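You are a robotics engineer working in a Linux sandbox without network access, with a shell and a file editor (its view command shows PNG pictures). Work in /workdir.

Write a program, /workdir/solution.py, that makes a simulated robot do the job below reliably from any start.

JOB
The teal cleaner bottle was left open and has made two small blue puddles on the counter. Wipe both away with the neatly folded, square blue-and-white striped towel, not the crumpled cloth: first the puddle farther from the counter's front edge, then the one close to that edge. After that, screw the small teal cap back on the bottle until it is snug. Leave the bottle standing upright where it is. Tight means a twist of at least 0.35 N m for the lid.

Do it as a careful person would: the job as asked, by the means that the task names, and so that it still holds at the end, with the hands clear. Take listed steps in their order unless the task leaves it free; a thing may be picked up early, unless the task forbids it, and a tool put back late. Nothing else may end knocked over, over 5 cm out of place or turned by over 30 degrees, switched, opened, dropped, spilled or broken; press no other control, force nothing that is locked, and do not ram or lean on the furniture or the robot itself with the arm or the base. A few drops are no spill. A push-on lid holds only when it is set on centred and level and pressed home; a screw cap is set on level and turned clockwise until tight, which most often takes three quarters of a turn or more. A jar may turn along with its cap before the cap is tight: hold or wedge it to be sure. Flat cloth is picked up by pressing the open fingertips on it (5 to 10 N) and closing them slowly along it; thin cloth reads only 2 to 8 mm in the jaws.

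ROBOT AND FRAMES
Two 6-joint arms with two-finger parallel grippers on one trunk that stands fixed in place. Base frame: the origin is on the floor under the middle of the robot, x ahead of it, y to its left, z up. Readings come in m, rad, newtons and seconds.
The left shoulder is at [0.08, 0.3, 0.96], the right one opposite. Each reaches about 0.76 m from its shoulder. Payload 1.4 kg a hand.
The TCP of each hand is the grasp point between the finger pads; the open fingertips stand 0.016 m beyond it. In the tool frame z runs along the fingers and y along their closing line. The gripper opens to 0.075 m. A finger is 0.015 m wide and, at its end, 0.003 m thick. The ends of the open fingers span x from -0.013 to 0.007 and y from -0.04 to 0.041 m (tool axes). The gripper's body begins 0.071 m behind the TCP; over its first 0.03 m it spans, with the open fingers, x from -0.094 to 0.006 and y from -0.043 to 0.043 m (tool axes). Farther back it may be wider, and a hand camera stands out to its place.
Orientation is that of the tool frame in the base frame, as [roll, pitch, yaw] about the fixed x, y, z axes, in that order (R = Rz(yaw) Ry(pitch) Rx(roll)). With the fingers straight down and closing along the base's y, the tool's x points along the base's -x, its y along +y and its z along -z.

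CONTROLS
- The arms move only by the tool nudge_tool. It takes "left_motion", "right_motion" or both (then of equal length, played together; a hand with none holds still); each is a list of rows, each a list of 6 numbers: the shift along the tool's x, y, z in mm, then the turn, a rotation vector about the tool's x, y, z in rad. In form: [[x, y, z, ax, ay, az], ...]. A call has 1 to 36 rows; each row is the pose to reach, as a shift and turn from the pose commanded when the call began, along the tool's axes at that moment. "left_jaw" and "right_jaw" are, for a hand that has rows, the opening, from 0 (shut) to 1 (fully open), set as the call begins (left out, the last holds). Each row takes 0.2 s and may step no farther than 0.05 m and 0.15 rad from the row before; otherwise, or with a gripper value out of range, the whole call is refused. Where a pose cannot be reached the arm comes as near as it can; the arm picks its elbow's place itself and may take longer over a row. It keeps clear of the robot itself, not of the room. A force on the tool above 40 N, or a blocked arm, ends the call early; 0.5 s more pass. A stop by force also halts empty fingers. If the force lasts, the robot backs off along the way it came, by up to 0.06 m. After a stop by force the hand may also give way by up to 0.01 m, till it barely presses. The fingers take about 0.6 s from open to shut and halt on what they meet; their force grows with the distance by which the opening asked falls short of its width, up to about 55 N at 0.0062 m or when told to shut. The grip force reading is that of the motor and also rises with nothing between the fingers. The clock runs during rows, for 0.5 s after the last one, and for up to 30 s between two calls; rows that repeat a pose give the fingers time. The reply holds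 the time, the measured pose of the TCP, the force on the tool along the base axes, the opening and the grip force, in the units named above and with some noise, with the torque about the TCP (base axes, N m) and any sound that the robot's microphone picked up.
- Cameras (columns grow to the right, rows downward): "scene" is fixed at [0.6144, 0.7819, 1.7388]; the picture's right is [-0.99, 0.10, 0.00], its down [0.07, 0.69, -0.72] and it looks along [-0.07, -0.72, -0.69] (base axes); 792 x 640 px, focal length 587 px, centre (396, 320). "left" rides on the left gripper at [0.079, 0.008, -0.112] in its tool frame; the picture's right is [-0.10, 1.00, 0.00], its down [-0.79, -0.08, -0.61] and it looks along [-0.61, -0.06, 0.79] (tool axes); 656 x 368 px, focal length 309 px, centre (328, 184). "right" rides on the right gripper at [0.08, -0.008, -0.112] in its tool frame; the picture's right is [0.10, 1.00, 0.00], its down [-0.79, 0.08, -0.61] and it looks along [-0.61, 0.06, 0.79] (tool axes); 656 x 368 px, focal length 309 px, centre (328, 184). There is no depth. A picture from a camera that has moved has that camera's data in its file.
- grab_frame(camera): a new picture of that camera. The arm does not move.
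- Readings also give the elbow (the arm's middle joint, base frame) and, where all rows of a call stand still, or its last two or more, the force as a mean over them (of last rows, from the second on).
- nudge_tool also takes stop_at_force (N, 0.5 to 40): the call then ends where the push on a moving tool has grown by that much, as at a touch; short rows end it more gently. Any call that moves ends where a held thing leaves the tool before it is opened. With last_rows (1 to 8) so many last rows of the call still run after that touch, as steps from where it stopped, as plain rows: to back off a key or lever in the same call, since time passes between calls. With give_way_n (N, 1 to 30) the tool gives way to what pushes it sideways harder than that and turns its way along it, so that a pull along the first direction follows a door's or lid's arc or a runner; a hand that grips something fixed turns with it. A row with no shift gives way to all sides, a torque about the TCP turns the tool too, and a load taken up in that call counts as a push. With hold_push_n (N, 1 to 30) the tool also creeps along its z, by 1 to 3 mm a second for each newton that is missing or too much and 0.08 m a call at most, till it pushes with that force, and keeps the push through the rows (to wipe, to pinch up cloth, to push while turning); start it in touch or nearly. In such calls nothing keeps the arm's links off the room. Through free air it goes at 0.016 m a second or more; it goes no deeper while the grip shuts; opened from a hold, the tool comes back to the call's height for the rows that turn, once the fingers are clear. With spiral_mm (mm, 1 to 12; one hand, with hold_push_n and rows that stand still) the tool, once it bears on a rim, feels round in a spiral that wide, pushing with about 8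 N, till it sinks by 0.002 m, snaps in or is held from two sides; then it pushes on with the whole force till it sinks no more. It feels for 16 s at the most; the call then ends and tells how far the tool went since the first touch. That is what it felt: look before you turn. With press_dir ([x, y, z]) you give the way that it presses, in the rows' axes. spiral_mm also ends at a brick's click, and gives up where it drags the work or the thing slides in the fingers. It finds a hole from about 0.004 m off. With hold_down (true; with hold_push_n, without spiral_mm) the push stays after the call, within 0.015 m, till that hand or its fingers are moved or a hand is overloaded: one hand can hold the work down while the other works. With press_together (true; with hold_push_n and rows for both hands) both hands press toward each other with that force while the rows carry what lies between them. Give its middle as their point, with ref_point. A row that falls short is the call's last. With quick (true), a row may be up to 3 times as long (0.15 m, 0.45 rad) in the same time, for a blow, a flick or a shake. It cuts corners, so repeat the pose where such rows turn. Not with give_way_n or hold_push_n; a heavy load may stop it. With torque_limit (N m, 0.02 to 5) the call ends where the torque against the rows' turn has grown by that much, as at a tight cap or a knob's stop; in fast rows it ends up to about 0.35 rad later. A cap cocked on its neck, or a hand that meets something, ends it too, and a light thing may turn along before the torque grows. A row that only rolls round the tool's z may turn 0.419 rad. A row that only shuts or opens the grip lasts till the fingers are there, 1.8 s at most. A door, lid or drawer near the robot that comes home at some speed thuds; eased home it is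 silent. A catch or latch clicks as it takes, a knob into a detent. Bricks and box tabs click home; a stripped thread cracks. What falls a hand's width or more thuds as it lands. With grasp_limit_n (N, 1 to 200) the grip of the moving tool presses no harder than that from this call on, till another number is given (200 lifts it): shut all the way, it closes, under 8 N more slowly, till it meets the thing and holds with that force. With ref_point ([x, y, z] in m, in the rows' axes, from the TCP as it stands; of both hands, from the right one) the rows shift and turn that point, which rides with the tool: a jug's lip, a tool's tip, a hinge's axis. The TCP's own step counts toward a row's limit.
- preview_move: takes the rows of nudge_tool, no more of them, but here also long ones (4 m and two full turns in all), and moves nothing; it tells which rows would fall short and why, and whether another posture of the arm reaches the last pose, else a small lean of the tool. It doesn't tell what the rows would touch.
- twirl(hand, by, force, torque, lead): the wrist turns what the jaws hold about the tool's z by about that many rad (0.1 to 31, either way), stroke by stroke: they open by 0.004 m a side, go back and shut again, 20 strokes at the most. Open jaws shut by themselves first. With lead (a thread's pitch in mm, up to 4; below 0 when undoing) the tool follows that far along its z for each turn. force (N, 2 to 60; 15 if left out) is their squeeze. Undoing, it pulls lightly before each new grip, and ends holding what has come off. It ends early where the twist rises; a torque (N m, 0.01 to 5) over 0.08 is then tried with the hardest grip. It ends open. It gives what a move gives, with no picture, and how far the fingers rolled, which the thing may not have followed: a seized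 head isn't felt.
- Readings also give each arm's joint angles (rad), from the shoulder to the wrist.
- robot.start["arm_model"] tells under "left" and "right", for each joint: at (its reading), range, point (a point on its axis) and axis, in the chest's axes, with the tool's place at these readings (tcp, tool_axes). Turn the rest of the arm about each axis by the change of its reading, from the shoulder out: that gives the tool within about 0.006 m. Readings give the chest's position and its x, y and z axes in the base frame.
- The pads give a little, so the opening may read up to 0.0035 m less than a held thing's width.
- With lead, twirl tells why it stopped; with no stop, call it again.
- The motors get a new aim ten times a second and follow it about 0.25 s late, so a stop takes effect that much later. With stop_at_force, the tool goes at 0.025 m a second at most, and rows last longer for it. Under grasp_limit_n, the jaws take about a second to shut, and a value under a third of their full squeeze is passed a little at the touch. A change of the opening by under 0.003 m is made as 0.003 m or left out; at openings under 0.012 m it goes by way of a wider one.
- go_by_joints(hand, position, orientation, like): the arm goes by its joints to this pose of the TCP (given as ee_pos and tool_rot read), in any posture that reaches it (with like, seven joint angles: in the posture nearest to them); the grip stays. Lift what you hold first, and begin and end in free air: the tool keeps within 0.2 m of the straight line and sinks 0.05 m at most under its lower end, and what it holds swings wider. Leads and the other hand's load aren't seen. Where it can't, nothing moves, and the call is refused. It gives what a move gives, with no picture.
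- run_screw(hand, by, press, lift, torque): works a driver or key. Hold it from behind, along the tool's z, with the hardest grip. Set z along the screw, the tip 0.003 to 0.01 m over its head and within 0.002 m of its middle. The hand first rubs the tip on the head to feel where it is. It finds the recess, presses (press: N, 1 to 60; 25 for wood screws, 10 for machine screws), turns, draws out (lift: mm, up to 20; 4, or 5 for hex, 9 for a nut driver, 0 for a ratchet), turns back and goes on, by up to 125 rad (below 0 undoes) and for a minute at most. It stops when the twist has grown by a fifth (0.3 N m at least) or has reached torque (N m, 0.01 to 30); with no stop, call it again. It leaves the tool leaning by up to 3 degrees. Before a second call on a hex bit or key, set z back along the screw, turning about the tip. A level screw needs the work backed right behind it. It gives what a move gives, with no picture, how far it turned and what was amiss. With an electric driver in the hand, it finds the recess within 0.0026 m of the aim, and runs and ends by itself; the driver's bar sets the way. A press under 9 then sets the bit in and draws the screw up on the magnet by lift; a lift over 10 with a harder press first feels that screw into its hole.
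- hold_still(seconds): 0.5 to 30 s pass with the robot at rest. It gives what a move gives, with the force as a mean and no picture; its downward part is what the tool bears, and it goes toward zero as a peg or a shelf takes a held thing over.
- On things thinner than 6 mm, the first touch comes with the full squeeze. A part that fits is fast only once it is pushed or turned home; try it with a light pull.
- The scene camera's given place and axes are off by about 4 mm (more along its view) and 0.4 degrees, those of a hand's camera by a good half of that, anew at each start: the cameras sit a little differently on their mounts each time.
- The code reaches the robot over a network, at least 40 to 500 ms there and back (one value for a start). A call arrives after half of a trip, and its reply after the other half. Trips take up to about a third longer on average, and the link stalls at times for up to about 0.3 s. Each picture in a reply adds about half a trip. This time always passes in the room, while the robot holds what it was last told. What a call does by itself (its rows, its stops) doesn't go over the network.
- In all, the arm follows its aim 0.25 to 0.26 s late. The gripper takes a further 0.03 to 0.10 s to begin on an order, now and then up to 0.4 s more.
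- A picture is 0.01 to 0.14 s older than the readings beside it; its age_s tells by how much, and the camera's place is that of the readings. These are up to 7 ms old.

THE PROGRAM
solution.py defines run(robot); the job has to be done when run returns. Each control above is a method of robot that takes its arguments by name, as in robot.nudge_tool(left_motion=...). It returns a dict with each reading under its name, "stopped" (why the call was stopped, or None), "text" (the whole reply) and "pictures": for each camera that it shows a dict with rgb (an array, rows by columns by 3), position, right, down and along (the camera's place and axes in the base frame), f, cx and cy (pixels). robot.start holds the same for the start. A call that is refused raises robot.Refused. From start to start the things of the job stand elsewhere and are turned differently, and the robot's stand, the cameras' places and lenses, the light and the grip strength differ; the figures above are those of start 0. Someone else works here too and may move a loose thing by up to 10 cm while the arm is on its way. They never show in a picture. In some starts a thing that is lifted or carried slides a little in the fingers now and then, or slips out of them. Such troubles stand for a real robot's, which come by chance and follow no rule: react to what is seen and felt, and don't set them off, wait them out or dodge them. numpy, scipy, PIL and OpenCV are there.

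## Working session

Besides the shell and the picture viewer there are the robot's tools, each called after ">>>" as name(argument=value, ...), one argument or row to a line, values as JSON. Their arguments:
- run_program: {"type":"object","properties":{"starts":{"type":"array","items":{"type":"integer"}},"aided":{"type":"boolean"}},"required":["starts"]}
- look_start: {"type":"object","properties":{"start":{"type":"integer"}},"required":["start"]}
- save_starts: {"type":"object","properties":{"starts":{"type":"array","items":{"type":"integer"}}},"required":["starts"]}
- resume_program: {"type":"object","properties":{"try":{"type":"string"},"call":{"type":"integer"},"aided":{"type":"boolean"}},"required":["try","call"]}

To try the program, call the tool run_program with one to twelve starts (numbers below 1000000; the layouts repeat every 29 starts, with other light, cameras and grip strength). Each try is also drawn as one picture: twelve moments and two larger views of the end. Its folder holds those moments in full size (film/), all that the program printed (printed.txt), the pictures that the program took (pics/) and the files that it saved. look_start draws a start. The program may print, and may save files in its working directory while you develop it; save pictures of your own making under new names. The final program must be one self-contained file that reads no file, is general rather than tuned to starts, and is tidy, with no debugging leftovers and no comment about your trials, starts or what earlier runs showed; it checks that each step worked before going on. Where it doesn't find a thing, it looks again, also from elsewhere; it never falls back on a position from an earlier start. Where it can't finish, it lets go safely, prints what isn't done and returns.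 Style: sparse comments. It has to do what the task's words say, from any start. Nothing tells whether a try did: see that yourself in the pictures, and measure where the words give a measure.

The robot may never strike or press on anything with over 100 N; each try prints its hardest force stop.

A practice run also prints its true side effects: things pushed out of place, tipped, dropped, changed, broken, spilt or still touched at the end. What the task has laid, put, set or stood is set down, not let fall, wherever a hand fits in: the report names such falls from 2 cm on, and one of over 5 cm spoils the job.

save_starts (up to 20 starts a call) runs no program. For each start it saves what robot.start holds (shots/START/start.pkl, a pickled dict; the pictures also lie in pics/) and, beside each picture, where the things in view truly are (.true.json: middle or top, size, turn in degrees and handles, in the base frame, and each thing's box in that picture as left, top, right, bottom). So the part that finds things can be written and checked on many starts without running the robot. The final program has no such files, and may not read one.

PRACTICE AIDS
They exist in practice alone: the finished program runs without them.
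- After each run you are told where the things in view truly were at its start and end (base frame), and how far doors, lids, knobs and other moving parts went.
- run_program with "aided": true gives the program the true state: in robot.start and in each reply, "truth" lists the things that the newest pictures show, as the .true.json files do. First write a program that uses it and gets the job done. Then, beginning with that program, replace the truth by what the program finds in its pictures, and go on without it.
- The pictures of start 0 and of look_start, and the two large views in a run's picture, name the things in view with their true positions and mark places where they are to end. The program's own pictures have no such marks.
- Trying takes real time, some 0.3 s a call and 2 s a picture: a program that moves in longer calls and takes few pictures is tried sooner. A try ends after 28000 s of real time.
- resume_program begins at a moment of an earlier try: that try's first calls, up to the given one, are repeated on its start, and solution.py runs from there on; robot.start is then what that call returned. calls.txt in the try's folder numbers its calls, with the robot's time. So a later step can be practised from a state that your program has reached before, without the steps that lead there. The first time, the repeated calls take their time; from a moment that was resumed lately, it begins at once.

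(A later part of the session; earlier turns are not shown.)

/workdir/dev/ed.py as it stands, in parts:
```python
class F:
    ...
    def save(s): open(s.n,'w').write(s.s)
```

```bash
cd /workdir; grep -nE 'say\(|dbg|SKIP|truth|open\(' solution.py; awk 'length>120' solution.py | wc -l; cp solution.py dev/final_049.py; cat dev/chk.py dev/chk2.py dev/pr.sh
```

```text
0
import sys,json,re,os
from rp import *
def V(p):
    d=json.load(open(p[:-3]+'json'));d['rgb']=np.array(Image.open(p).convert('RGB'));return View(d)
rows=[]
for d in sorted(glob.glob(f'/workdir/runs/{sys.argv[1]}_*'))[int(sys.argv[2]):int(sys.argv[3])]:
    s=int(d.split('start')[-1]);from kin import truth
    T=truth(s%29) if 'folded tea towel' in truth(s%29) else truth(s%29+29)
    w=np.array(T['folded tea towel']['centre'][:2]);b=np.array(T['cleaner bottle']['centre'])
    P=sorted(glob.glob(d+'/pics/*.png'));L=[i for i,p in enumerate(P) if p.endswith('left.png')]
    sc=[p for p in P if p.endswith('scene.png')]
    X,Y=np.arange(w[0]+.12,w[0]-.25,-.002),np.arange(w[1]+.13,w[1]-.33,-.002)
    G=np.stack(np.meshgrid(X,Y,[COUNTER],indexing='ij'),-1)[:,:,0]
    first=next(p for p in P[L[1]:] if p.endswith('scene.png'))
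    # the first scene picture taken after the first slide
    calls=[l.split() for l in open(d+'/calls.txt')];kinds=''.join('g' if c[3]=='grab_frame' else 'n' for c in calls)
    k=re.search('n{10,}',kinds).end();ng=kinds[:k].count('g')
    after=next(p for p in P[3+ng:] if p.endswith('scene.png'))
    ims=[]
    for p in (sc[0],after,sc[-1]):
        v=V(p);ims.append(cv2.remap(v.rgb,v.project(G).astype(np.float32),None,cv2.INTER_LINEAR))
    c=v.project(b+[0,0,.03]).astype(int);h=int(.17*v.f/norm(b-v.pos))
    im=np.pad(v.rgb,((200,200),(200,200),(0,0)))[c[1]+200-h:c[1]+200+h,c[0]+200-h:c[0]+200+h]
    ims.append(cv2.resize(im,(len(X),len(X)),interpolation=cv2.INTER_CUBIC))
    r=np.ascontiguousarray(np.hstack(ims));cv2.putText(r,str(s),(3,14),0,.5,(255,0,0),2);rows.append(r)
if len(rows)%2: rows.append(rows[0]*0)
n=len(rows)//2
Image.fromarray(np.hstack([np.vstack(rows[:n]),np.vstack(rows[n:])])).save('v.png')
# chk2.py RUN a b : swept area at start / after first wipe / end, the last two with 3x contrast
import sys,json,re,os
from rp import *
from kin import truth
def V(p):
    d=json.load(open(p[:-3]+'json'));d['rgb']=np.array(Image.open(p).convert('RGB'));return View(d)
rows=[]
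for d in sorted(glob.glob(f'/workdir/runs/{sys.argv[1]}_*'))[int(sys.argv[2]):int(sys.argv[3])]:
    s=int(d.split('start')[-1])
    T=truth(s%29) if 'folded tea towel' in truth(s%29) else truth(s%29+29)
    w=np.array(T['folded tea towel']['centre'][:2])
    P=sorted(glob.glob(d+'/pics/*.png'));sc=[p for p in P if p.endswith('scene.png')]
    X,Y=np.arange(w[0]+.06,w[0]-.22,-.00115)[:240],np.arange(w[1]+.0,w[1]-.35,-.00115)[:300]
    G=np.stack(np.meshgrid(X,Y,[COUNTER],indexing='ij'),-1)[:,:,0]
    calls=[l.split() for l in open(d+'/calls.txt')];kinds=''.join('g' if c[3]=='grab_frame' else 'n' for c in calls)
    k=re.search('n{6,}' if os.path.exists(d+'/say.txt') else 'n{10,}',kinds).end();ng=kinds[:k].count('g')
    if os.path.exists(d+'/say.txt'):
        i=int(re.search(r'<(\d+)> wet',open(d+'/say.txt').read()).group(1));ng=kinds[:i].count('g')-2
    after=next(p for p in P[3+ng:] if p.endswith('scene.png'))
    ims=[]
    for p,gain in ((sc[1],1),(after,3),(sc[-1],3)):
        v=V(p);im=cv2.remap(v.rgb,v.project(G).astype(np.float32),None,cv2.INTER_CUBIC).astype(float)
        if gain>1: im=np.clip((im-np.median(im,(0,1)))*gain+170,0,255)
        ims.append(np.pad(im.astype(np.uint8),((1,1),(1,1),(0,0))))
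    r=np.ascontiguousarray(np.hstack(ims));cv2.putText(r,str(s),(230,16),0,.6,(255,0,0),2);rows.append(r)
if len(rows)%2: rows.append(rows[0]*0)
n=len(rows)//2
Image.fromarray(np.hstack([np.vstack(rows[:n]),np.vstack(rows[n:])])).save('v.png')
#!/bin/bash
# pr.sh runglob [grep -E keep] [grep -v] [width]
for d in /workdir/runs/$1; do f=$d/say.txt; [ -f $f ] || f=$d/printed.txt; echo "== $d"; sed -E 's/\| W [^|]*//; s/ +/ /g; s/np.float64//g; s/array//g; s/([0-9]\.[0-9]{3})[0-9]+/\1/g; s/, /,/g' $f | grep -E "${2:-.}" | grep -vE "${3:-^$}" | cut -c1-${4:-170}; done
```

>>> run_program(
  starts=[4073,4108,4138,4150,4184,4205,4239,4274,4308,4343,4375,4406],
  aided=false,
)

```text
start 4073: the program ran to its end; ended at 378 s after 228 calls; force stops 0; side effects: none; picture: runs/049_start4073/film.png
truly, at the start (base frame, m): folded tea towel middle [0.73, 0.35, 0.922], turned -90.0 degrees; cleaner bottle middle [0.66, -0.236, 1.038], turned -20.0 degrees; lid middle [0.6, -0.03, 0.926], turned -90.0 degrees; utensil drawer middle [0.738, 0.278, 0.727], slid to 0.0 (shut 0.0, open 0.42); towel drawer middle [0.737, -0.39, 0.725], slid to 0.0 (shut 0.0, open 0.42)
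truly, at the end (base frame, m): folded tea towel middle [0.732, 0.357, 0.922], turned -86.0 degrees; cleaner bottle middle [0.656, -0.238, 1.038], turned -19.0 degrees
truly, parts that move: utensil drawer slides from 0 (shut) to 420 (open) mm: 0 at the start, 0 to 0 on the way, 0 at the end; towel drawer slides from 0 (shut) to 420 (open) mm: 0 at the start, 0 to 0 on the way, 0 at the end
Both puddles are wiped and the cap is tight.

start 4108: the program ran to its end; ended at 332 s after 199 calls; force stops 0; side effects: none; picture: runs/049_start4108/film.png
truly, at the start (base frame, m): folded tea towel middle [0.68, 0.3, 0.922], turned -90.0 degrees; cleaner bottle middle [0.55, -0.199, 1.038], turned -82.0 degrees; lid middle [0.55, -0.08, 0.926], turned -90.0 degrees; utensil drawer middle [0.688, 0.228, 0.727], slid to 0.0 (shut 0.0, open 0.42); towel drawer middle [0.687, -0.44, 0.725], slid to 0.0 (shut 0.0, open 0.42); dish cloth middle [0.702, 0.532, 0.927], its own corners [[0.622, 0.569, 0.915], [0.635, 0.51, 0.916], [0.769, 0.43, 0.915], [0.778, 0.639, 0.915]], 53% lying open; mug middle [0.805, -0.38, 0.961], turned -120.0 degrees
truly, at the end (base frame, m): folded tea towel middle [0.692, 0.295, 0.922], turned -95.0 degrees; cleaner bottle middle [0.547, -0.196, 1.038], turned -84.0 degrees; lid middle [0.547, -0.196, 1.154], turned 55.0 degrees
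truly, parts that move: utensil drawer slides from 0 (shut) to 420 (open) mm: 0 at the start, 0 to 0 on the way, 0 at the end; towel drawer slides from 0 (shut) to 420 (open) mm: 0 at the start, 0 to 0 on the way, 0 at the end
Both puddles are wiped and the cap is tight.

start 4138: the program ran to its end; ended at 369 s after 218 calls; force stops 0; side effects: none; picture: runs/049_start4138/film.png
truly, at the start (base frame, m): folded tea towel middle [0.68, 0.2, 0.922], turned -90.0 degrees; cleaner bottle middle [0.587, -0.272, 1.038], turned 175.0 degrees; lid middle [0.55, -0.18, 0.926], turned -90.0 degrees; dish cloth middle [0.702, 0.432, 0.927], its own corners [[0.622, 0.469, 0.915], [0.635, 0.41, 0.916], [0.769, 0.33, 0.915], [0.778, 0.539, 0.915]], 53% lying open; utensil drawer middle [0.688, 0.128, 0.727], slid to 0.0 (shut 0.0, open 0.42)
truly, at the end (base frame, m): folded tea towel middle [0.683, 0.187, 0.922], turned -89.0 degrees; cleaner bottle middle [0.583, -0.273, 1.038], turned 175.0 degrees; lid middle [0.583, -0.273, 1.154], turned 51.0 degrees
truly, parts that move: utensil drawer slides from 0 (shut) to 420 (open) mm: 0 at the start, 0 to 0 on the way, 0 at the end; towel drawer slides from 0 (shut) to 420 (open) mm: 0 at the start, 0 to 0 on the way, 0 at the end
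Both puddles are wiped and the cap is tight.

start 4150: the program ran to its end; ended at 299 s after 189 calls; force stops 0; side effects: none; picture: runs/049_start4150/film.png
truly, at the start (base frame, m): folded tea towel middle [0.53, 0.25, 0.922], turned -90.0 degrees; cleaner bottle middle [0.532, -0.206, 1.038], turned -30.0 degrees; dish cloth middle [0.552, 0.482, 0.927], its own corners [[0.472, 0.519, 0.915], [0.485, 0.46, 0.916], [0.619, 0.38, 0.915], [0.628, 0.589, 0.915]], 53% lying open; lid middle [0.4, -0.13, 0.926], turned -90.0 degrees; utensil drawer middle [0.538, 0.178, 0.727], slid to 0.0 (shut 0.0, open 0.42); towel drawer middle [0.537, -0.49, 0.725], slid to 0.0 (shut 0.0, open 0.42); mug middle [0.655, -0.43, 0.961], turned -120.0 degrees
truly, at the end (base frame, m): folded tea towel middle [0.528, 0.252, 0.922], turned -87.0 degrees; cleaner bottle middle [0.532, -0.205, 1.038], turned -33.0 degrees; lid middle [0.532, -0.205, 1.154], turned 55.0 degrees; dish cloth middle [0.552, 0.482, 0.927], its own corners [[0.472, 0.519, 0.915], [0.485, 0.46, 0.916], [0.619, 0.38, 0.915], [0.628, 0.589, 0.915]], 53% lying open; utensil drawer middle [0.538, 0.178, 0.727], slid to 0.0 (shut 0.0, open 0.42); mug middle [0.655, -0.43, 0.961], turned -120.0 degrees
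truly, parts that move: utensil drawer slides from 0 (shut) to 420 (open) mm: 0 at the start, 0 to 0 on the way, 0 at the end; towel drawer slides from 0 (shut) to 420 (open) mm: 0 at the start, 0 to 0 on the way, 0 at the end
Both puddles are wiped and the cap is tight.

start 4184: the program ran to its end; ended at 331 s after 203 calls; force stops 0; side effects: none; picture: runs/049_start4184/film.png
truly, at the start (base frame, m): folded tea towel middle [0.53, 0.25, 0.922], turned -90.0 degrees; cleaner bottle middle [0.558, -0.273, 1.038], turned -18.0 degrees; dish cloth middle [0.552, 0.482, 0.927], its own corners [[0.472, 0.519, 0.915], [0.485, 0.46, 0.916], [0.619, 0.38, 0.915], [0.628, 0.589, 0.915]], 53% lying open; lid middle [0.4, -0.13, 0.926], turned -90.0 degrees; utensil drawer middle [0.538, 0.178, 0.727], slid to 0.0 (shut 0.0, open 0.42); towel drawer middle [0.537, -0.49, 0.725], slid to 0.0 (shut 0.0, open 0.42); mug middle [0.655, -0.43, 0.961], turned -120.0 degrees
truly, at the end (base frame, m): folded tea towel middle [0.525, 0.238, 0.922], turned -89.0 degrees; cleaner bottle middle [0.552, -0.271, 1.038], turned -14.0 degrees; lid middle [0.552, -0.271, 1.154], turned 55.0 degrees; dish cloth middle [0.552, 0.482, 0.927], its own corners [[0.472, 0.519, 0.915], [0.485, 0.46, 0.916], [0.619, 0.38, 0.915], [0.628, 0.589, 0.915]], 53% lying open; utensil drawer middle [0.538, 0.178, 0.727], slid to 0.0 (shut 0.0, open 0.42); mug middle [0.655, -0.43, 0.961], turned -120.0 degrees
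truly, parts that move: utensil drawer slides from 0 (shut) to 420 (open) mm: 0 at the start, 0 to 0 on the way, 0 at the end; towel drawer slides from 0 (shut) to 420 (open) mm: 0 at the start, 0 to 0 on the way, 0 at the end
Both puddles are wiped and the cap is tight.

start 4205: the program ran to its end; ended at 418 s after 280 calls; force stops 0; side effects: none; picture: runs/049_start4205/film.png
truly, at the start (base frame, m): folded tea towel middle [0.68, 0.35, 0.922], turned -90.0 degrees; cleaner bottle middle [0.537, -0.099, 1.038], turned 0.0 degrees; lid middle [0.55, -0.03, 0.926], turned -90.0 degrees; utensil drawer middle [0.688, 0.278, 0.727], slid to 0.0 (shut 0.0, open 0.42); towel drawer middle [0.687, -0.39, 0.725], slid to 0.0 (shut 0.0, open 0.42); dish cloth middle [0.702, 0.582, 0.927], its own corners [[0.622, 0.619, 0.915], [0.635, 0.56, 0.916], [0.769, 0.48, 0.915], [0.778, 0.689, 0.915]], 53% lying open
truly, at the end (base frame, m): folded tea towel middle [0.7, 0.356, 0.922], turned -90.0 degrees; cleaner bottle middle [0.528, -0.106, 1.038], turned -1.0 degrees; lid middle [0.528, -0.106, 1.154], turned 87.0 degrees
truly, parts that move: utensil drawer slides from 0 (shut) to 420 (open) mm: 0 at the start, 0 to 0 on the way, 0 at the end; towel drawer slides from 0 (shut) to 420 (open) mm: 0 at the start, 0 to 0 on the way, 0 at the end
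Trouble: the cap would not go over the neck.
Both puddles are wiped and the cap is tight.

start 4239: the program ran to its end; ended at 319 s after 207 calls; force stops 0; side effects: none; picture: runs/049_start4239/film.png
truly, at the start (base frame, m): folded tea towel middle [0.68, 0.3, 0.922], turned -90.0 degrees; cleaner bottle middle [0.564, -0.193, 1.038], turned 2.0 degrees; lid middle [0.55, -0.08, 0.926], turned -90.0 degrees; utensil drawer middle [0.688, 0.228, 0.727], slid to 0.0 (shut 0.0, open 0.42); towel drawer middle [0.687, -0.44, 0.725], slid to 0.0 (shut 0.0, open 0.42); dish cloth middle [0.702, 0.532, 0.927], its own corners [[0.622, 0.569, 0.915], [0.635, 0.51, 0.916], [0.769, 0.43, 0.915], [0.778, 0.639, 0.915]], 53% lying open; mug middle [0.805, -0.38, 0.961], turned -120.0 degrees
truly, at the end (base frame, m): folded tea towel middle [0.684, 0.306, 0.922], turned -87.0 degrees; cleaner bottle middle [0.552, -0.195, 1.038], turned 3.0 degrees; lid middle [0.552, -0.195, 1.154], turned 57.0 degrees
truly, parts that move: utensil drawer slides from 0 (shut) to 420 (open) mm: 0 at the start, 0 to 0 on the way, 0 at the end; towel drawer slides from 0 (shut) to 420 (open) mm: 0 at the start, 0 to 0 on the way, 0 at the end
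Both puddles are wiped and the cap is tight.

start 4274: the program ran to its end; ended at 392 s after 234 calls; force stops 0; side effects: none; picture: runs/049_start4274/film.png
truly, at the start (base frame, m): folded tea towel middle [0.68, 0.25, 0.922], turned -90.0 degrees; cleaner bottle middle [0.551, -0.368, 1.038], turned -114.0 degrees; lid middle [0.55, -0.13, 0.926], turned -90.0 degrees; utensil drawer middle [0.688, 0.178, 0.727], slid to 0.0 (shut 0.0, open 0.42); dish cloth middle [0.702, 0.482, 0.927], its own corners [[0.622, 0.519, 0.915], [0.635, 0.46, 0.916], [0.769, 0.38, 0.915], [0.778, 0.589, 0.915]], 53% lying open
truly, at the end (base frame, m): folded tea towel middle [0.688, 0.237, 0.922], turned -103.0 degrees; cleaner bottle middle [0.538, -0.357, 1.038], turned -124.0 degrees; lid middle [0.538, -0.357, 1.154], turned 27.0 degrees
truly, parts that move: utensil drawer slides from 0 (shut) to 420 (open) mm: 0 at the start, 0 to 0 on the way, 0 at the end; towel drawer slides from 0 (shut) to 420 (open) mm: 0 at the start, 0 to 0 on the way, 0 at the end
Both puddles are wiped and the cap is tight.

start 4308: the program ran to its end; ended at 362 s after 237 calls; force stops 0; side effects: none; picture: runs/049_start4308/film.png
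truly, at the start (base frame, m): folded tea towel middle [0.53, 0.25, 0.922], turned -90.0 degrees; cleaner bottle middle [0.527, -0.268, 1.038], turned 54.0 degrees; dish cloth middle [0.552, 0.482, 0.927], its own corners [[0.472, 0.519, 0.915], [0.485, 0.46, 0.916], [0.619, 0.38, 0.915], [0.628, 0.589, 0.915]], 53% lying open; lid middle [0.4, -0.13, 0.926], turned -90.0 degrees; utensil drawer middle [0.538, 0.178, 0.727], slid to 0.0 (shut 0.0, open 0.42); towel drawer middle [0.537, -0.49, 0.725], slid to 0.0 (shut 0.0, open 0.42); mug middle [0.655, -0.43, 0.961], turned -120.0 degrees
truly, at the end (base frame, m): folded tea towel middle [0.533, 0.247, 0.922], turned -90.0 degrees; cleaner bottle middle [0.509, -0.267, 1.038], turned 44.0 degrees; lid middle [0.509, -0.267, 1.154], turned 47.0 degrees; dish cloth middle [0.552, 0.482, 0.927], its own corners [[0.472, 0.519, 0.915], [0.485, 0.46, 0.916], [0.619, 0.38, 0.915], [0.628, 0.589, 0.915]], 53% lying open; utensil drawer middle [0.538, 0.178, 0.727], slid to 0.0 (shut 0.0, open 0.42); mug middle [0.655, -0.43, 0.961], turned -120.0 degrees
truly, parts that move: utensil drawer slides from 0 (shut) to 420 (open) mm: 0 at the start, 0 to 0 on the way, 0 at the end; towel drawer slides from 0 (shut) to 420 (open) mm: 0 at the start, 0 to 0 on the way, 0 at the end; front box flap turns from 0 (shut) to 190 (open) degrees: 1.9 at the start, 1.9 to 1.9 on the way, 1.9 at the end
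Both puddles are wiped and the cap is tight.

start 4343: the program ran to its end; ended at 310 s after 205 calls; force stops 0; side effects: none; picture: runs/049_start4343/film.png
truly, at the start (base frame, m): folded tea towel middle [0.68, 0.25, 0.922], turned -90.0 degrees; cleaner bottle middle [0.638, -0.28, 1.038], turned -82.0 degrees; utensil drawer middle [0.688, 0.178, 0.727], slid to 0.0 (shut 0.0, open 0.42); dish cloth middle [0.702, 0.482, 0.927], its own corners [[0.622, 0.519, 0.915], [0.635, 0.46, 0.916], [0.769, 0.38, 0.915], [0.778, 0.589, 0.915]], 53% lying open; towel drawer middle [0.687, -0.49, 0.725], slid to 0.0 (shut 0.0, open 0.42); mug middle [0.805, -0.43, 0.961], turned -120.0 degrees
truly, at the end (base frame, m): folded tea towel middle [0.686, 0.257, 0.922], turned -84.0 degrees; cleaner bottle middle [0.632, -0.276, 1.038], turned -81.0 degrees; lid middle [0.632, -0.276, 1.154], turned 20.0 degrees
truly, parts that move: utensil drawer slides from 0 (shut) to 420 (open) mm: 0 at the start, 0 to 0 on the way, 0 at the end; towel drawer slides from 0 (shut) to 420 (open) mm: 0 at the start, 0 to 0 on the way, 0 at the end
Both puddles are wiped and the cap is tight.

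start 4375: the program ran to its end; ended at 329 s after 187 calls; force stops 0; side effects: none; picture: runs/049_start4375/film.png
truly, at the start (base frame, m): folded tea towel middle [0.68, 0.3, 0.922], turned -90.0 degrees; cleaner bottle middle [0.532, -0.243, 1.038], turned -114.0 degrees; lid middle [0.55, -0.08, 0.926], turned -90.0 degrees; utensil drawer middle [0.688, 0.228, 0.727], slid to 0.0 (shut 0.0, open 0.42); dish cloth middle [0.702, 0.532, 0.927], its own corners [[0.622, 0.569, 0.915], [0.635, 0.51, 0.916], [0.769, 0.43, 0.915], [0.778, 0.639, 0.915]], 53% lying open; towel drawer middle [0.687, -0.44, 0.725], slid to 0.0 (shut 0.0, open 0.42)
truly, at the end (base frame, m): folded tea towel middle [0.684, 0.299, 0.922], turned -84.0 degrees; cleaner bottle middle [0.524, -0.23, 1.038], turned -117.0 degrees; lid middle [0.524, -0.23, 1.154], turned 47.0 degrees
truly, parts that move: utensil drawer slides from 0 (shut) to 420 (open) mm: 0 at the start, 0 to 0 on the way, 0 at the end; towel drawer slides from 0 (shut) to 420 (open) mm: 0 at the start, 0 to 0 on the way, 0 at the end
Both puddles are wiped and the cap is tight.

start 4406: the program ran to its end; ended at 390 s after 236 calls; force stops 0; side effects: none; picture: runs/049_start4406/film.png
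truly, at the start (base frame, m): folded tea towel middle [0.68, 0.3, 0.922], turned -90.0 degrees; cleaner bottle middle [0.648, -0.251, 1.038], turned 69.0 degrees; lid middle [0.55, -0.08, 0.926], turned -90.0 degrees; utensil drawer middle [0.688, 0.228, 0.727], slid to 0.0 (shut 0.0, open 0.42); towel drawer middle [0.687, -0.44, 0.725], slid to 0.0 (shut 0.0, open 0.42); dish cloth middle [0.702, 0.532, 0.927], its own corners [[0.622, 0.569, 0.915], [0.635, 0.51, 0.916], [0.769, 0.43, 0.915], [0.778, 0.639, 0.915]], 53% lying open; mug middle [0.805, -0.38, 0.961], turned -120.0 degrees
truly, at the end (base frame, m): folded tea towel middle [0.683, 0.307, 0.922], turned -97.0 degrees; cleaner bottle middle [0.645, -0.246, 1.038], turned 65.0 degrees; lid middle [0.645, -0.246, 1.154], turned 31.0 degrees
truly, parts that move: utensil drawer slides from 0 (shut) to 420 (open) mm: 0 at the start, 0 to 0 on the way, 0 at the end; towel drawer slides from 0 (shut) to 420 (open) mm: 0 at the start, 0 to 0 on the way, 0 at the end
Both puddles are wiped and the cap is tight.
```

```bash
cd /workdir/dev; python3 chk.py 049 0 12; cp v.png v1.png; python3 chk2.py 049 0 12; ls ../runs/049_start4205; tail -n 3 ../runs/049_*/printed.txt
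```

```text
calls.txt
film
film.png
pics
printed.txt
solution.py
==> ../runs/049_start4073/printed.txt <==
Both puddles are wiped and the cap is tight.

==> ../runs/049_start4108/printed.txt <==
Both puddles are wiped and the cap is tight.

==> ../runs/049_start4138/printed.txt <==
Both puddles are wiped and the cap is tight.

==> ../runs/049_start4150/printed.txt <==
Both puddles are wiped and the cap is tight.

==> ../runs/049_start4184/printed.txt <==
Both puddles are wiped and the cap is tight.

==> ../runs/049_start4205/printed.txt <==
Trouble: the cap would not go over the neck.
Both puddles are wiped and the cap is tight.

==> ../runs/049_start4239/printed.txt <==
Both puddles are wiped and the cap is tight.

==> ../runs/049_start4274/printed.txt <==
Both puddles are wiped and the cap is tight.

==> ../runs/049_start4308/printed.txt <==
Both puddles are wiped and the cap is tight.

==> ../runs/049_start4343/printed.txt <==
Both puddles are wiped and the cap is tight.

==> ../runs/049_start4375/printed.txt <==
Both puddles are wiped and the cap is tight.

==> ../runs/049_start4406/printed.txt <==
Both puddles are wiped and the cap is tight.
```

View /workdir/dev/v1.png

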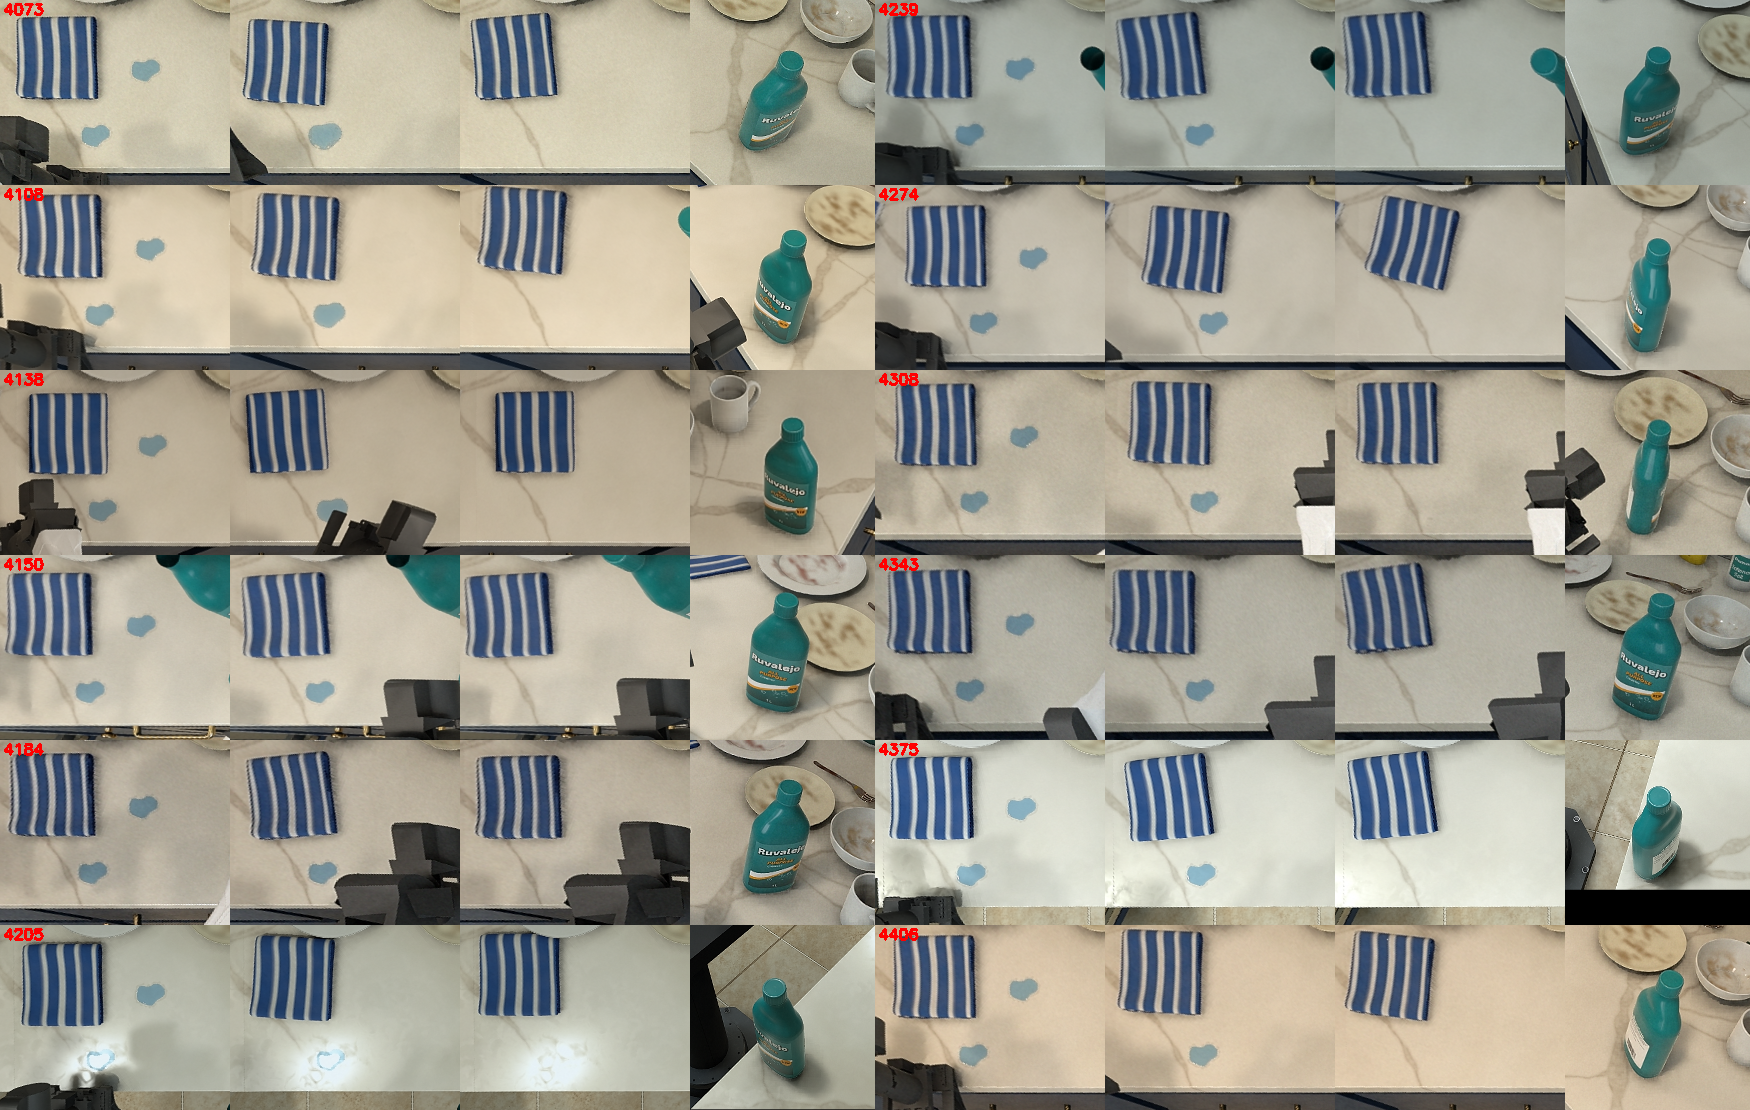

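View /workdir/dev/v.png

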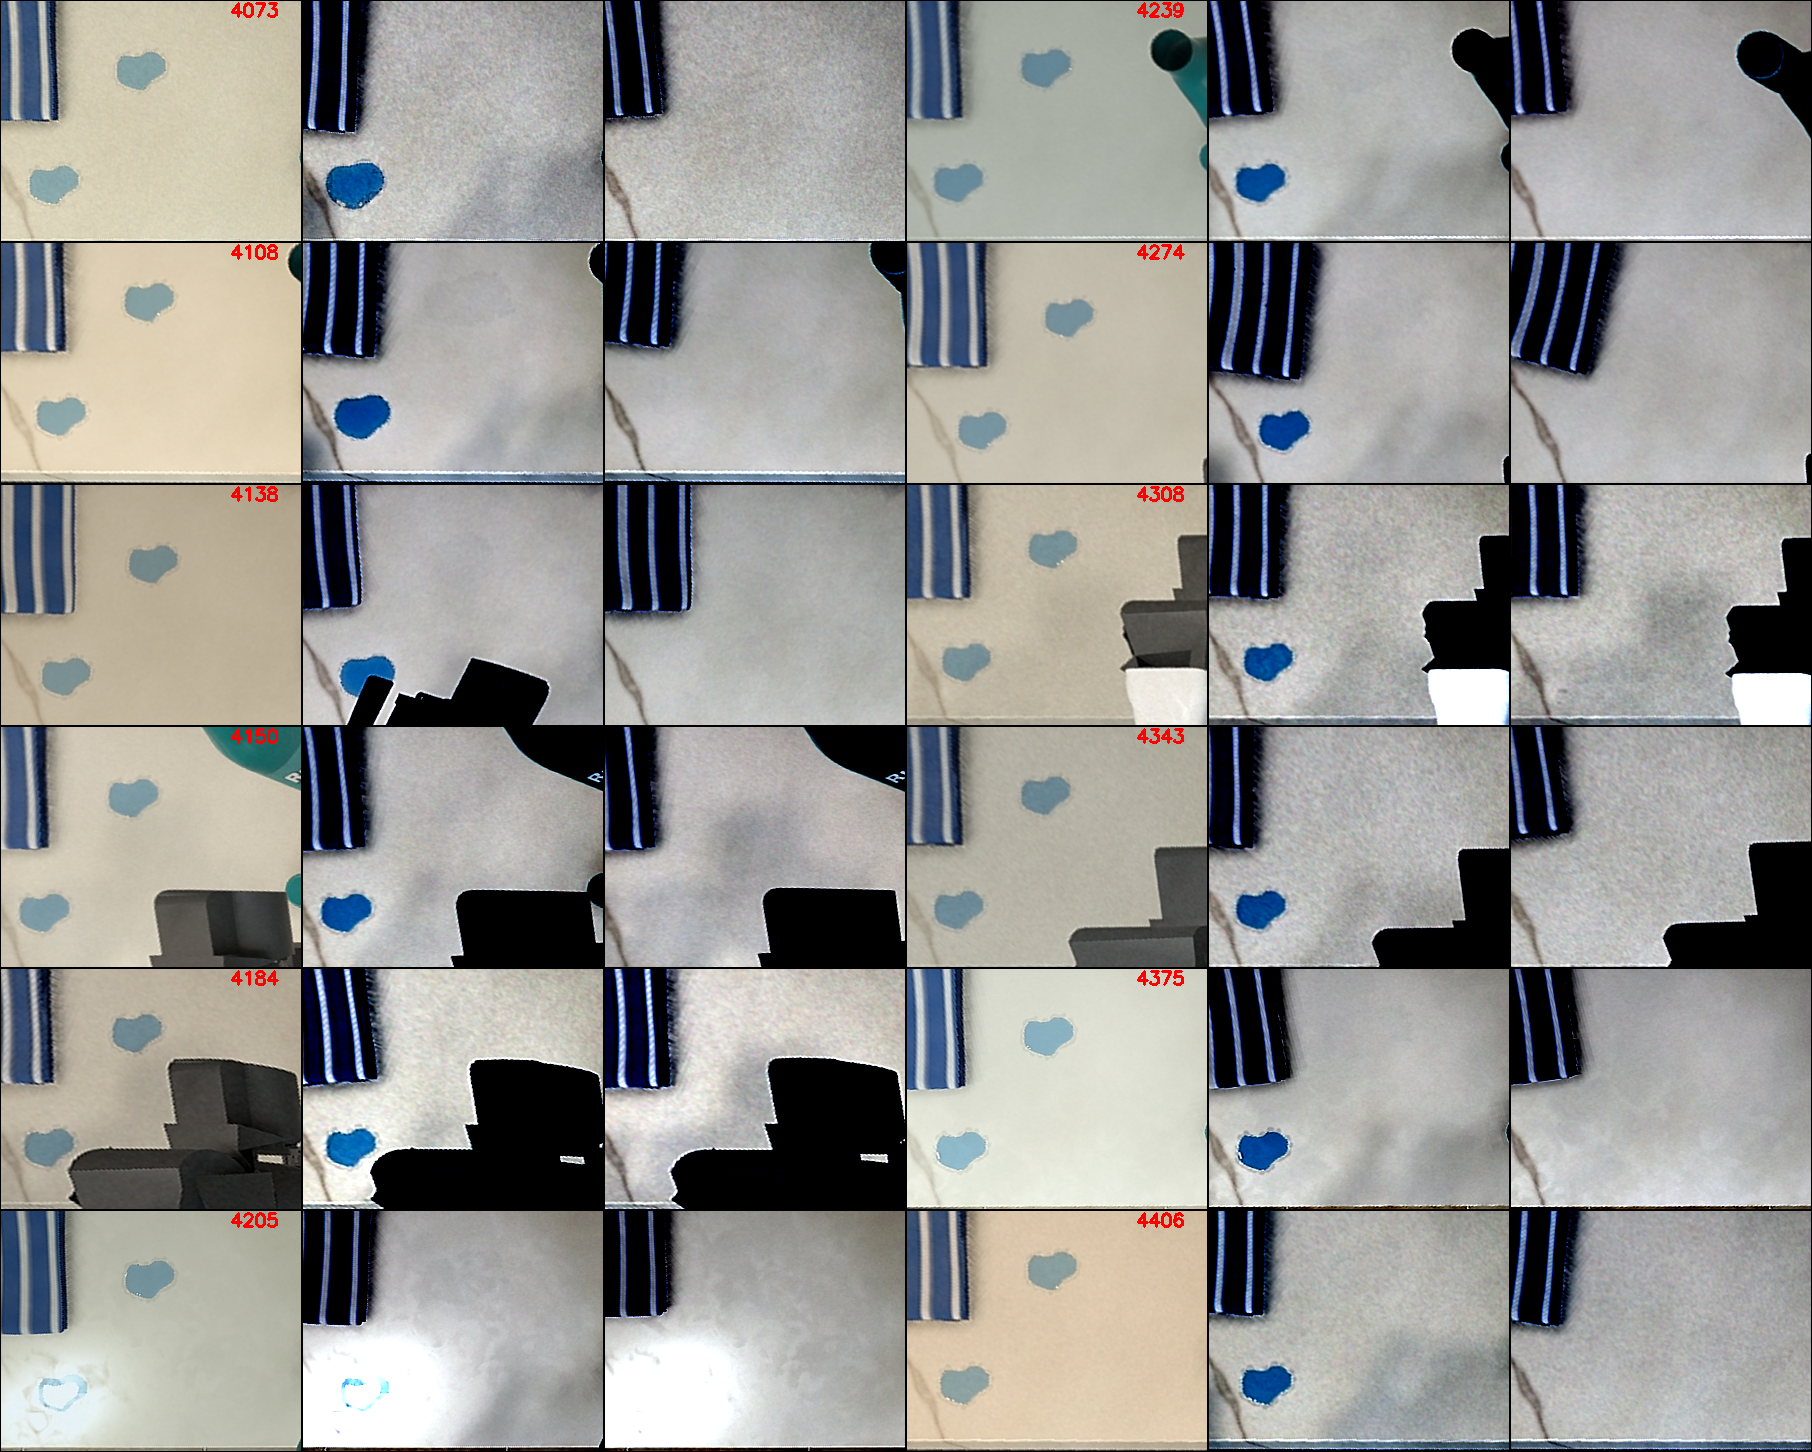

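```bash
cd /workdir/runs; ls 049_start4073/film; head -40 049_start4073/calls.txt | cut -c1-150; ls 049_start4073/pics | head -40
```

```text
00_0s.png
01_8s.png
02_36s.png
03_53s.png
04_81s.png
05_112s.png
06_136s.png
07_179s.png
08_210s.png
09_261s.png
10_361s.png
11_378s.png
1 1.4 s go_by_joints
2 3.3 s nudge_tool
3 4.3 s go_by_joints
4 6.2 s nudge_tool
5 6.3 s grab_frame
6 6.6 s grab_frame
7 7.8 s grab_frame
8 8.1 s grab_frame
9 11.5 s nudge_tool
10 11.7 s grab_frame
11 11.9 s grab_frame
12 15.7 s nudge_tool
13 15.8 s grab_frame
14 18.4 s nudge_tool
15 20.2 s nudge_tool
16 23.3 s nudge_tool
17 25.2 s nudge_tool
18 27.1 s nudge_tool
19 29.4 s nudge_tool
20 31.6 s nudge_tool
21 33.9 s nudge_tool
22 35.8 s nudge_tool
23 37.7 s nudge_tool
24 40.8 s nudge_tool
25 42.2 s nudge_tool
26 43.9 s nudge_tool
27 45.8 s nudge_tool
28 48.5 s nudge_tool
29 48.6 s grab_frame
30 49.0 s grab_frame
31 52.6 s nudge_tool
32 52.8 s grab_frame
33 55.3 s nudge_tool
34 57.2 s nudge_tool
35 60.7 s nudge_tool
36 63.8 s nudge_tool
37 65.7 s nudge_tool
38 68.0 s nudge_tool
39 70.2 s nudge_tool
40 72.5 s nudge_tool
000_left.json
000_left.png
000_right.json
000_right.png
000_scene.json
000_scene.png
006_scene.json
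006_scene.png
007_scene.json
007_scene.png
008_scene.json
008_scene.png
009_scene.json
009_scene.png
011_left.json
011_left.png
012_scene.json
012_scene.png
014_scene.json
014_scene.png
035_left.json
035_left.png
036_scene.json
036_scene.png
038_scene.json
038_scene.png
059_left.json
059_left.png
060_scene.json
060_scene.png
062_scene.json
062_scene.png
066_right.json
066_right.png
069_right.json
069_right.png
081_scene.json
081_scene.png
082_right.json
082_right.png
```

View /workdir/runs/049_start4205/film.png

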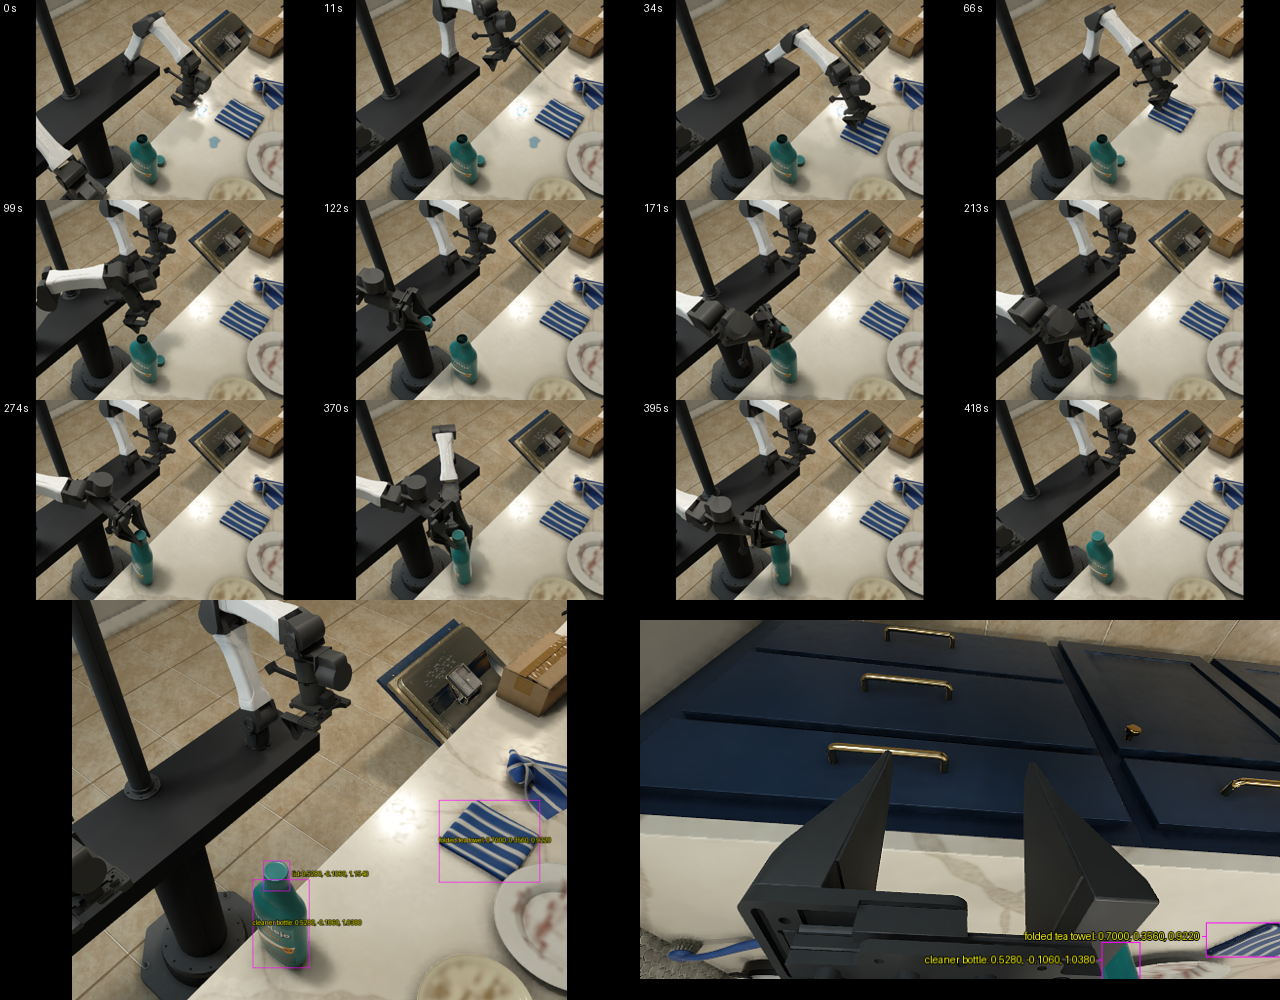

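```bash
cd /workdir/runs; cmp ../solution.py ../dev/final_049.py && echo same; ls 049_start4205/pics | grep png | tr '\n' ' '; echo; cat ../dev/mont.py; python3 - <<'E'
from PIL import Image, ImageDraw
import glob
P=sorted(glob.glob('/workdir/runs/049_start4205/pics/*right.png'))[2:18]
W=Image.new('RGB',(4*440,4*330))
for i,p in enumerate(P):
    im=Image.open(p).convert('RGB').crop((168,60,488,300)).resize((440,330),Image.BICUBIC)
    ImageDraw.Draw(im).text((4,4),p.split('/')[-1],fill=(255,0,0))
    W.paste(im,(i%4*440,i//4*330))
W.save('/workdir/dev/v.png')
W=Image.new('RGB',(3*600,2*480))
for i,s in enumerate((4073,4108,4138)):
    F=sorted(glob.glob(f'/workdir/runs/049_start{s}/film/*.png'))
    for j in (0,1):
        im=Image.open(F[2+j]).convert('RGB');im=im.resize((600,480));ImageDraw.Draw(im).text((4,4),f'{s} '+F[2+j].split('/')[-1],fill=(255,0,0))
        W.paste(im,(i*600,j*480))
W.save('/workdir/dev/v1.png')
E
```

```text
same
000_left.png 000_right.png 000_scene.png 006_scene.png 007_scene.png 008_scene.png 009_scene.png 011_left.png 012_scene.png 014_scene.png 036_left.png 037_scene.png 039_scene.png 060_left.png 061_scene.png 063_scene.png 067_right.png 070_right.png 083_scene.png 084_right.png 090_right.png 093_right.png 114_right.png 140_right.png 162_right.png 183_scene.png 185_scene.png 186_right.png 191_right.png 196_right.png 214_scene.png 217_scene.png 221_right.png 230_left.png 232_left.png 253_right.png 268_right.png 285_right.png 300_scene.png 304_right.png 309_scene.png 314_scene.png 
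import pickle,sys,numpy as np,cv2
from PIL import Image
def mont(ims,n,scale=1.0):
    ims=[cv2.resize(i,None,fx=scale,fy=scale,interpolation=cv2.INTER_AREA) for i in ims]
    h=max(i.shape[0] for i in ims);w=max(i.shape[1] for i in ims)
    R=(len(ims)+n-1)//n
    o=np.zeros((R*h,n*w,3),np.uint8)
    for k,i in enumerate(ims): o[k//n*h:k//n*h+i.shape[0],k%n*w:k%n*w+i.shape[1]]=i
    return o
if __name__=='__main__':
    for a in range(0,30,6):
        ims=[]
        for s in range(a,a+6):
            d=pickle.load(open(f'shots/{s}/start.pkl','rb'))
            im=d['pictures']['scene']['rgb'].copy()
            cv2.putText(im,str(s),(10,30),0,1,(255,0,0),2)
            ims.append(im)
        Image.fromarray(mont(ims,3,0.8)).save(f'dev/m{a}.png')
```

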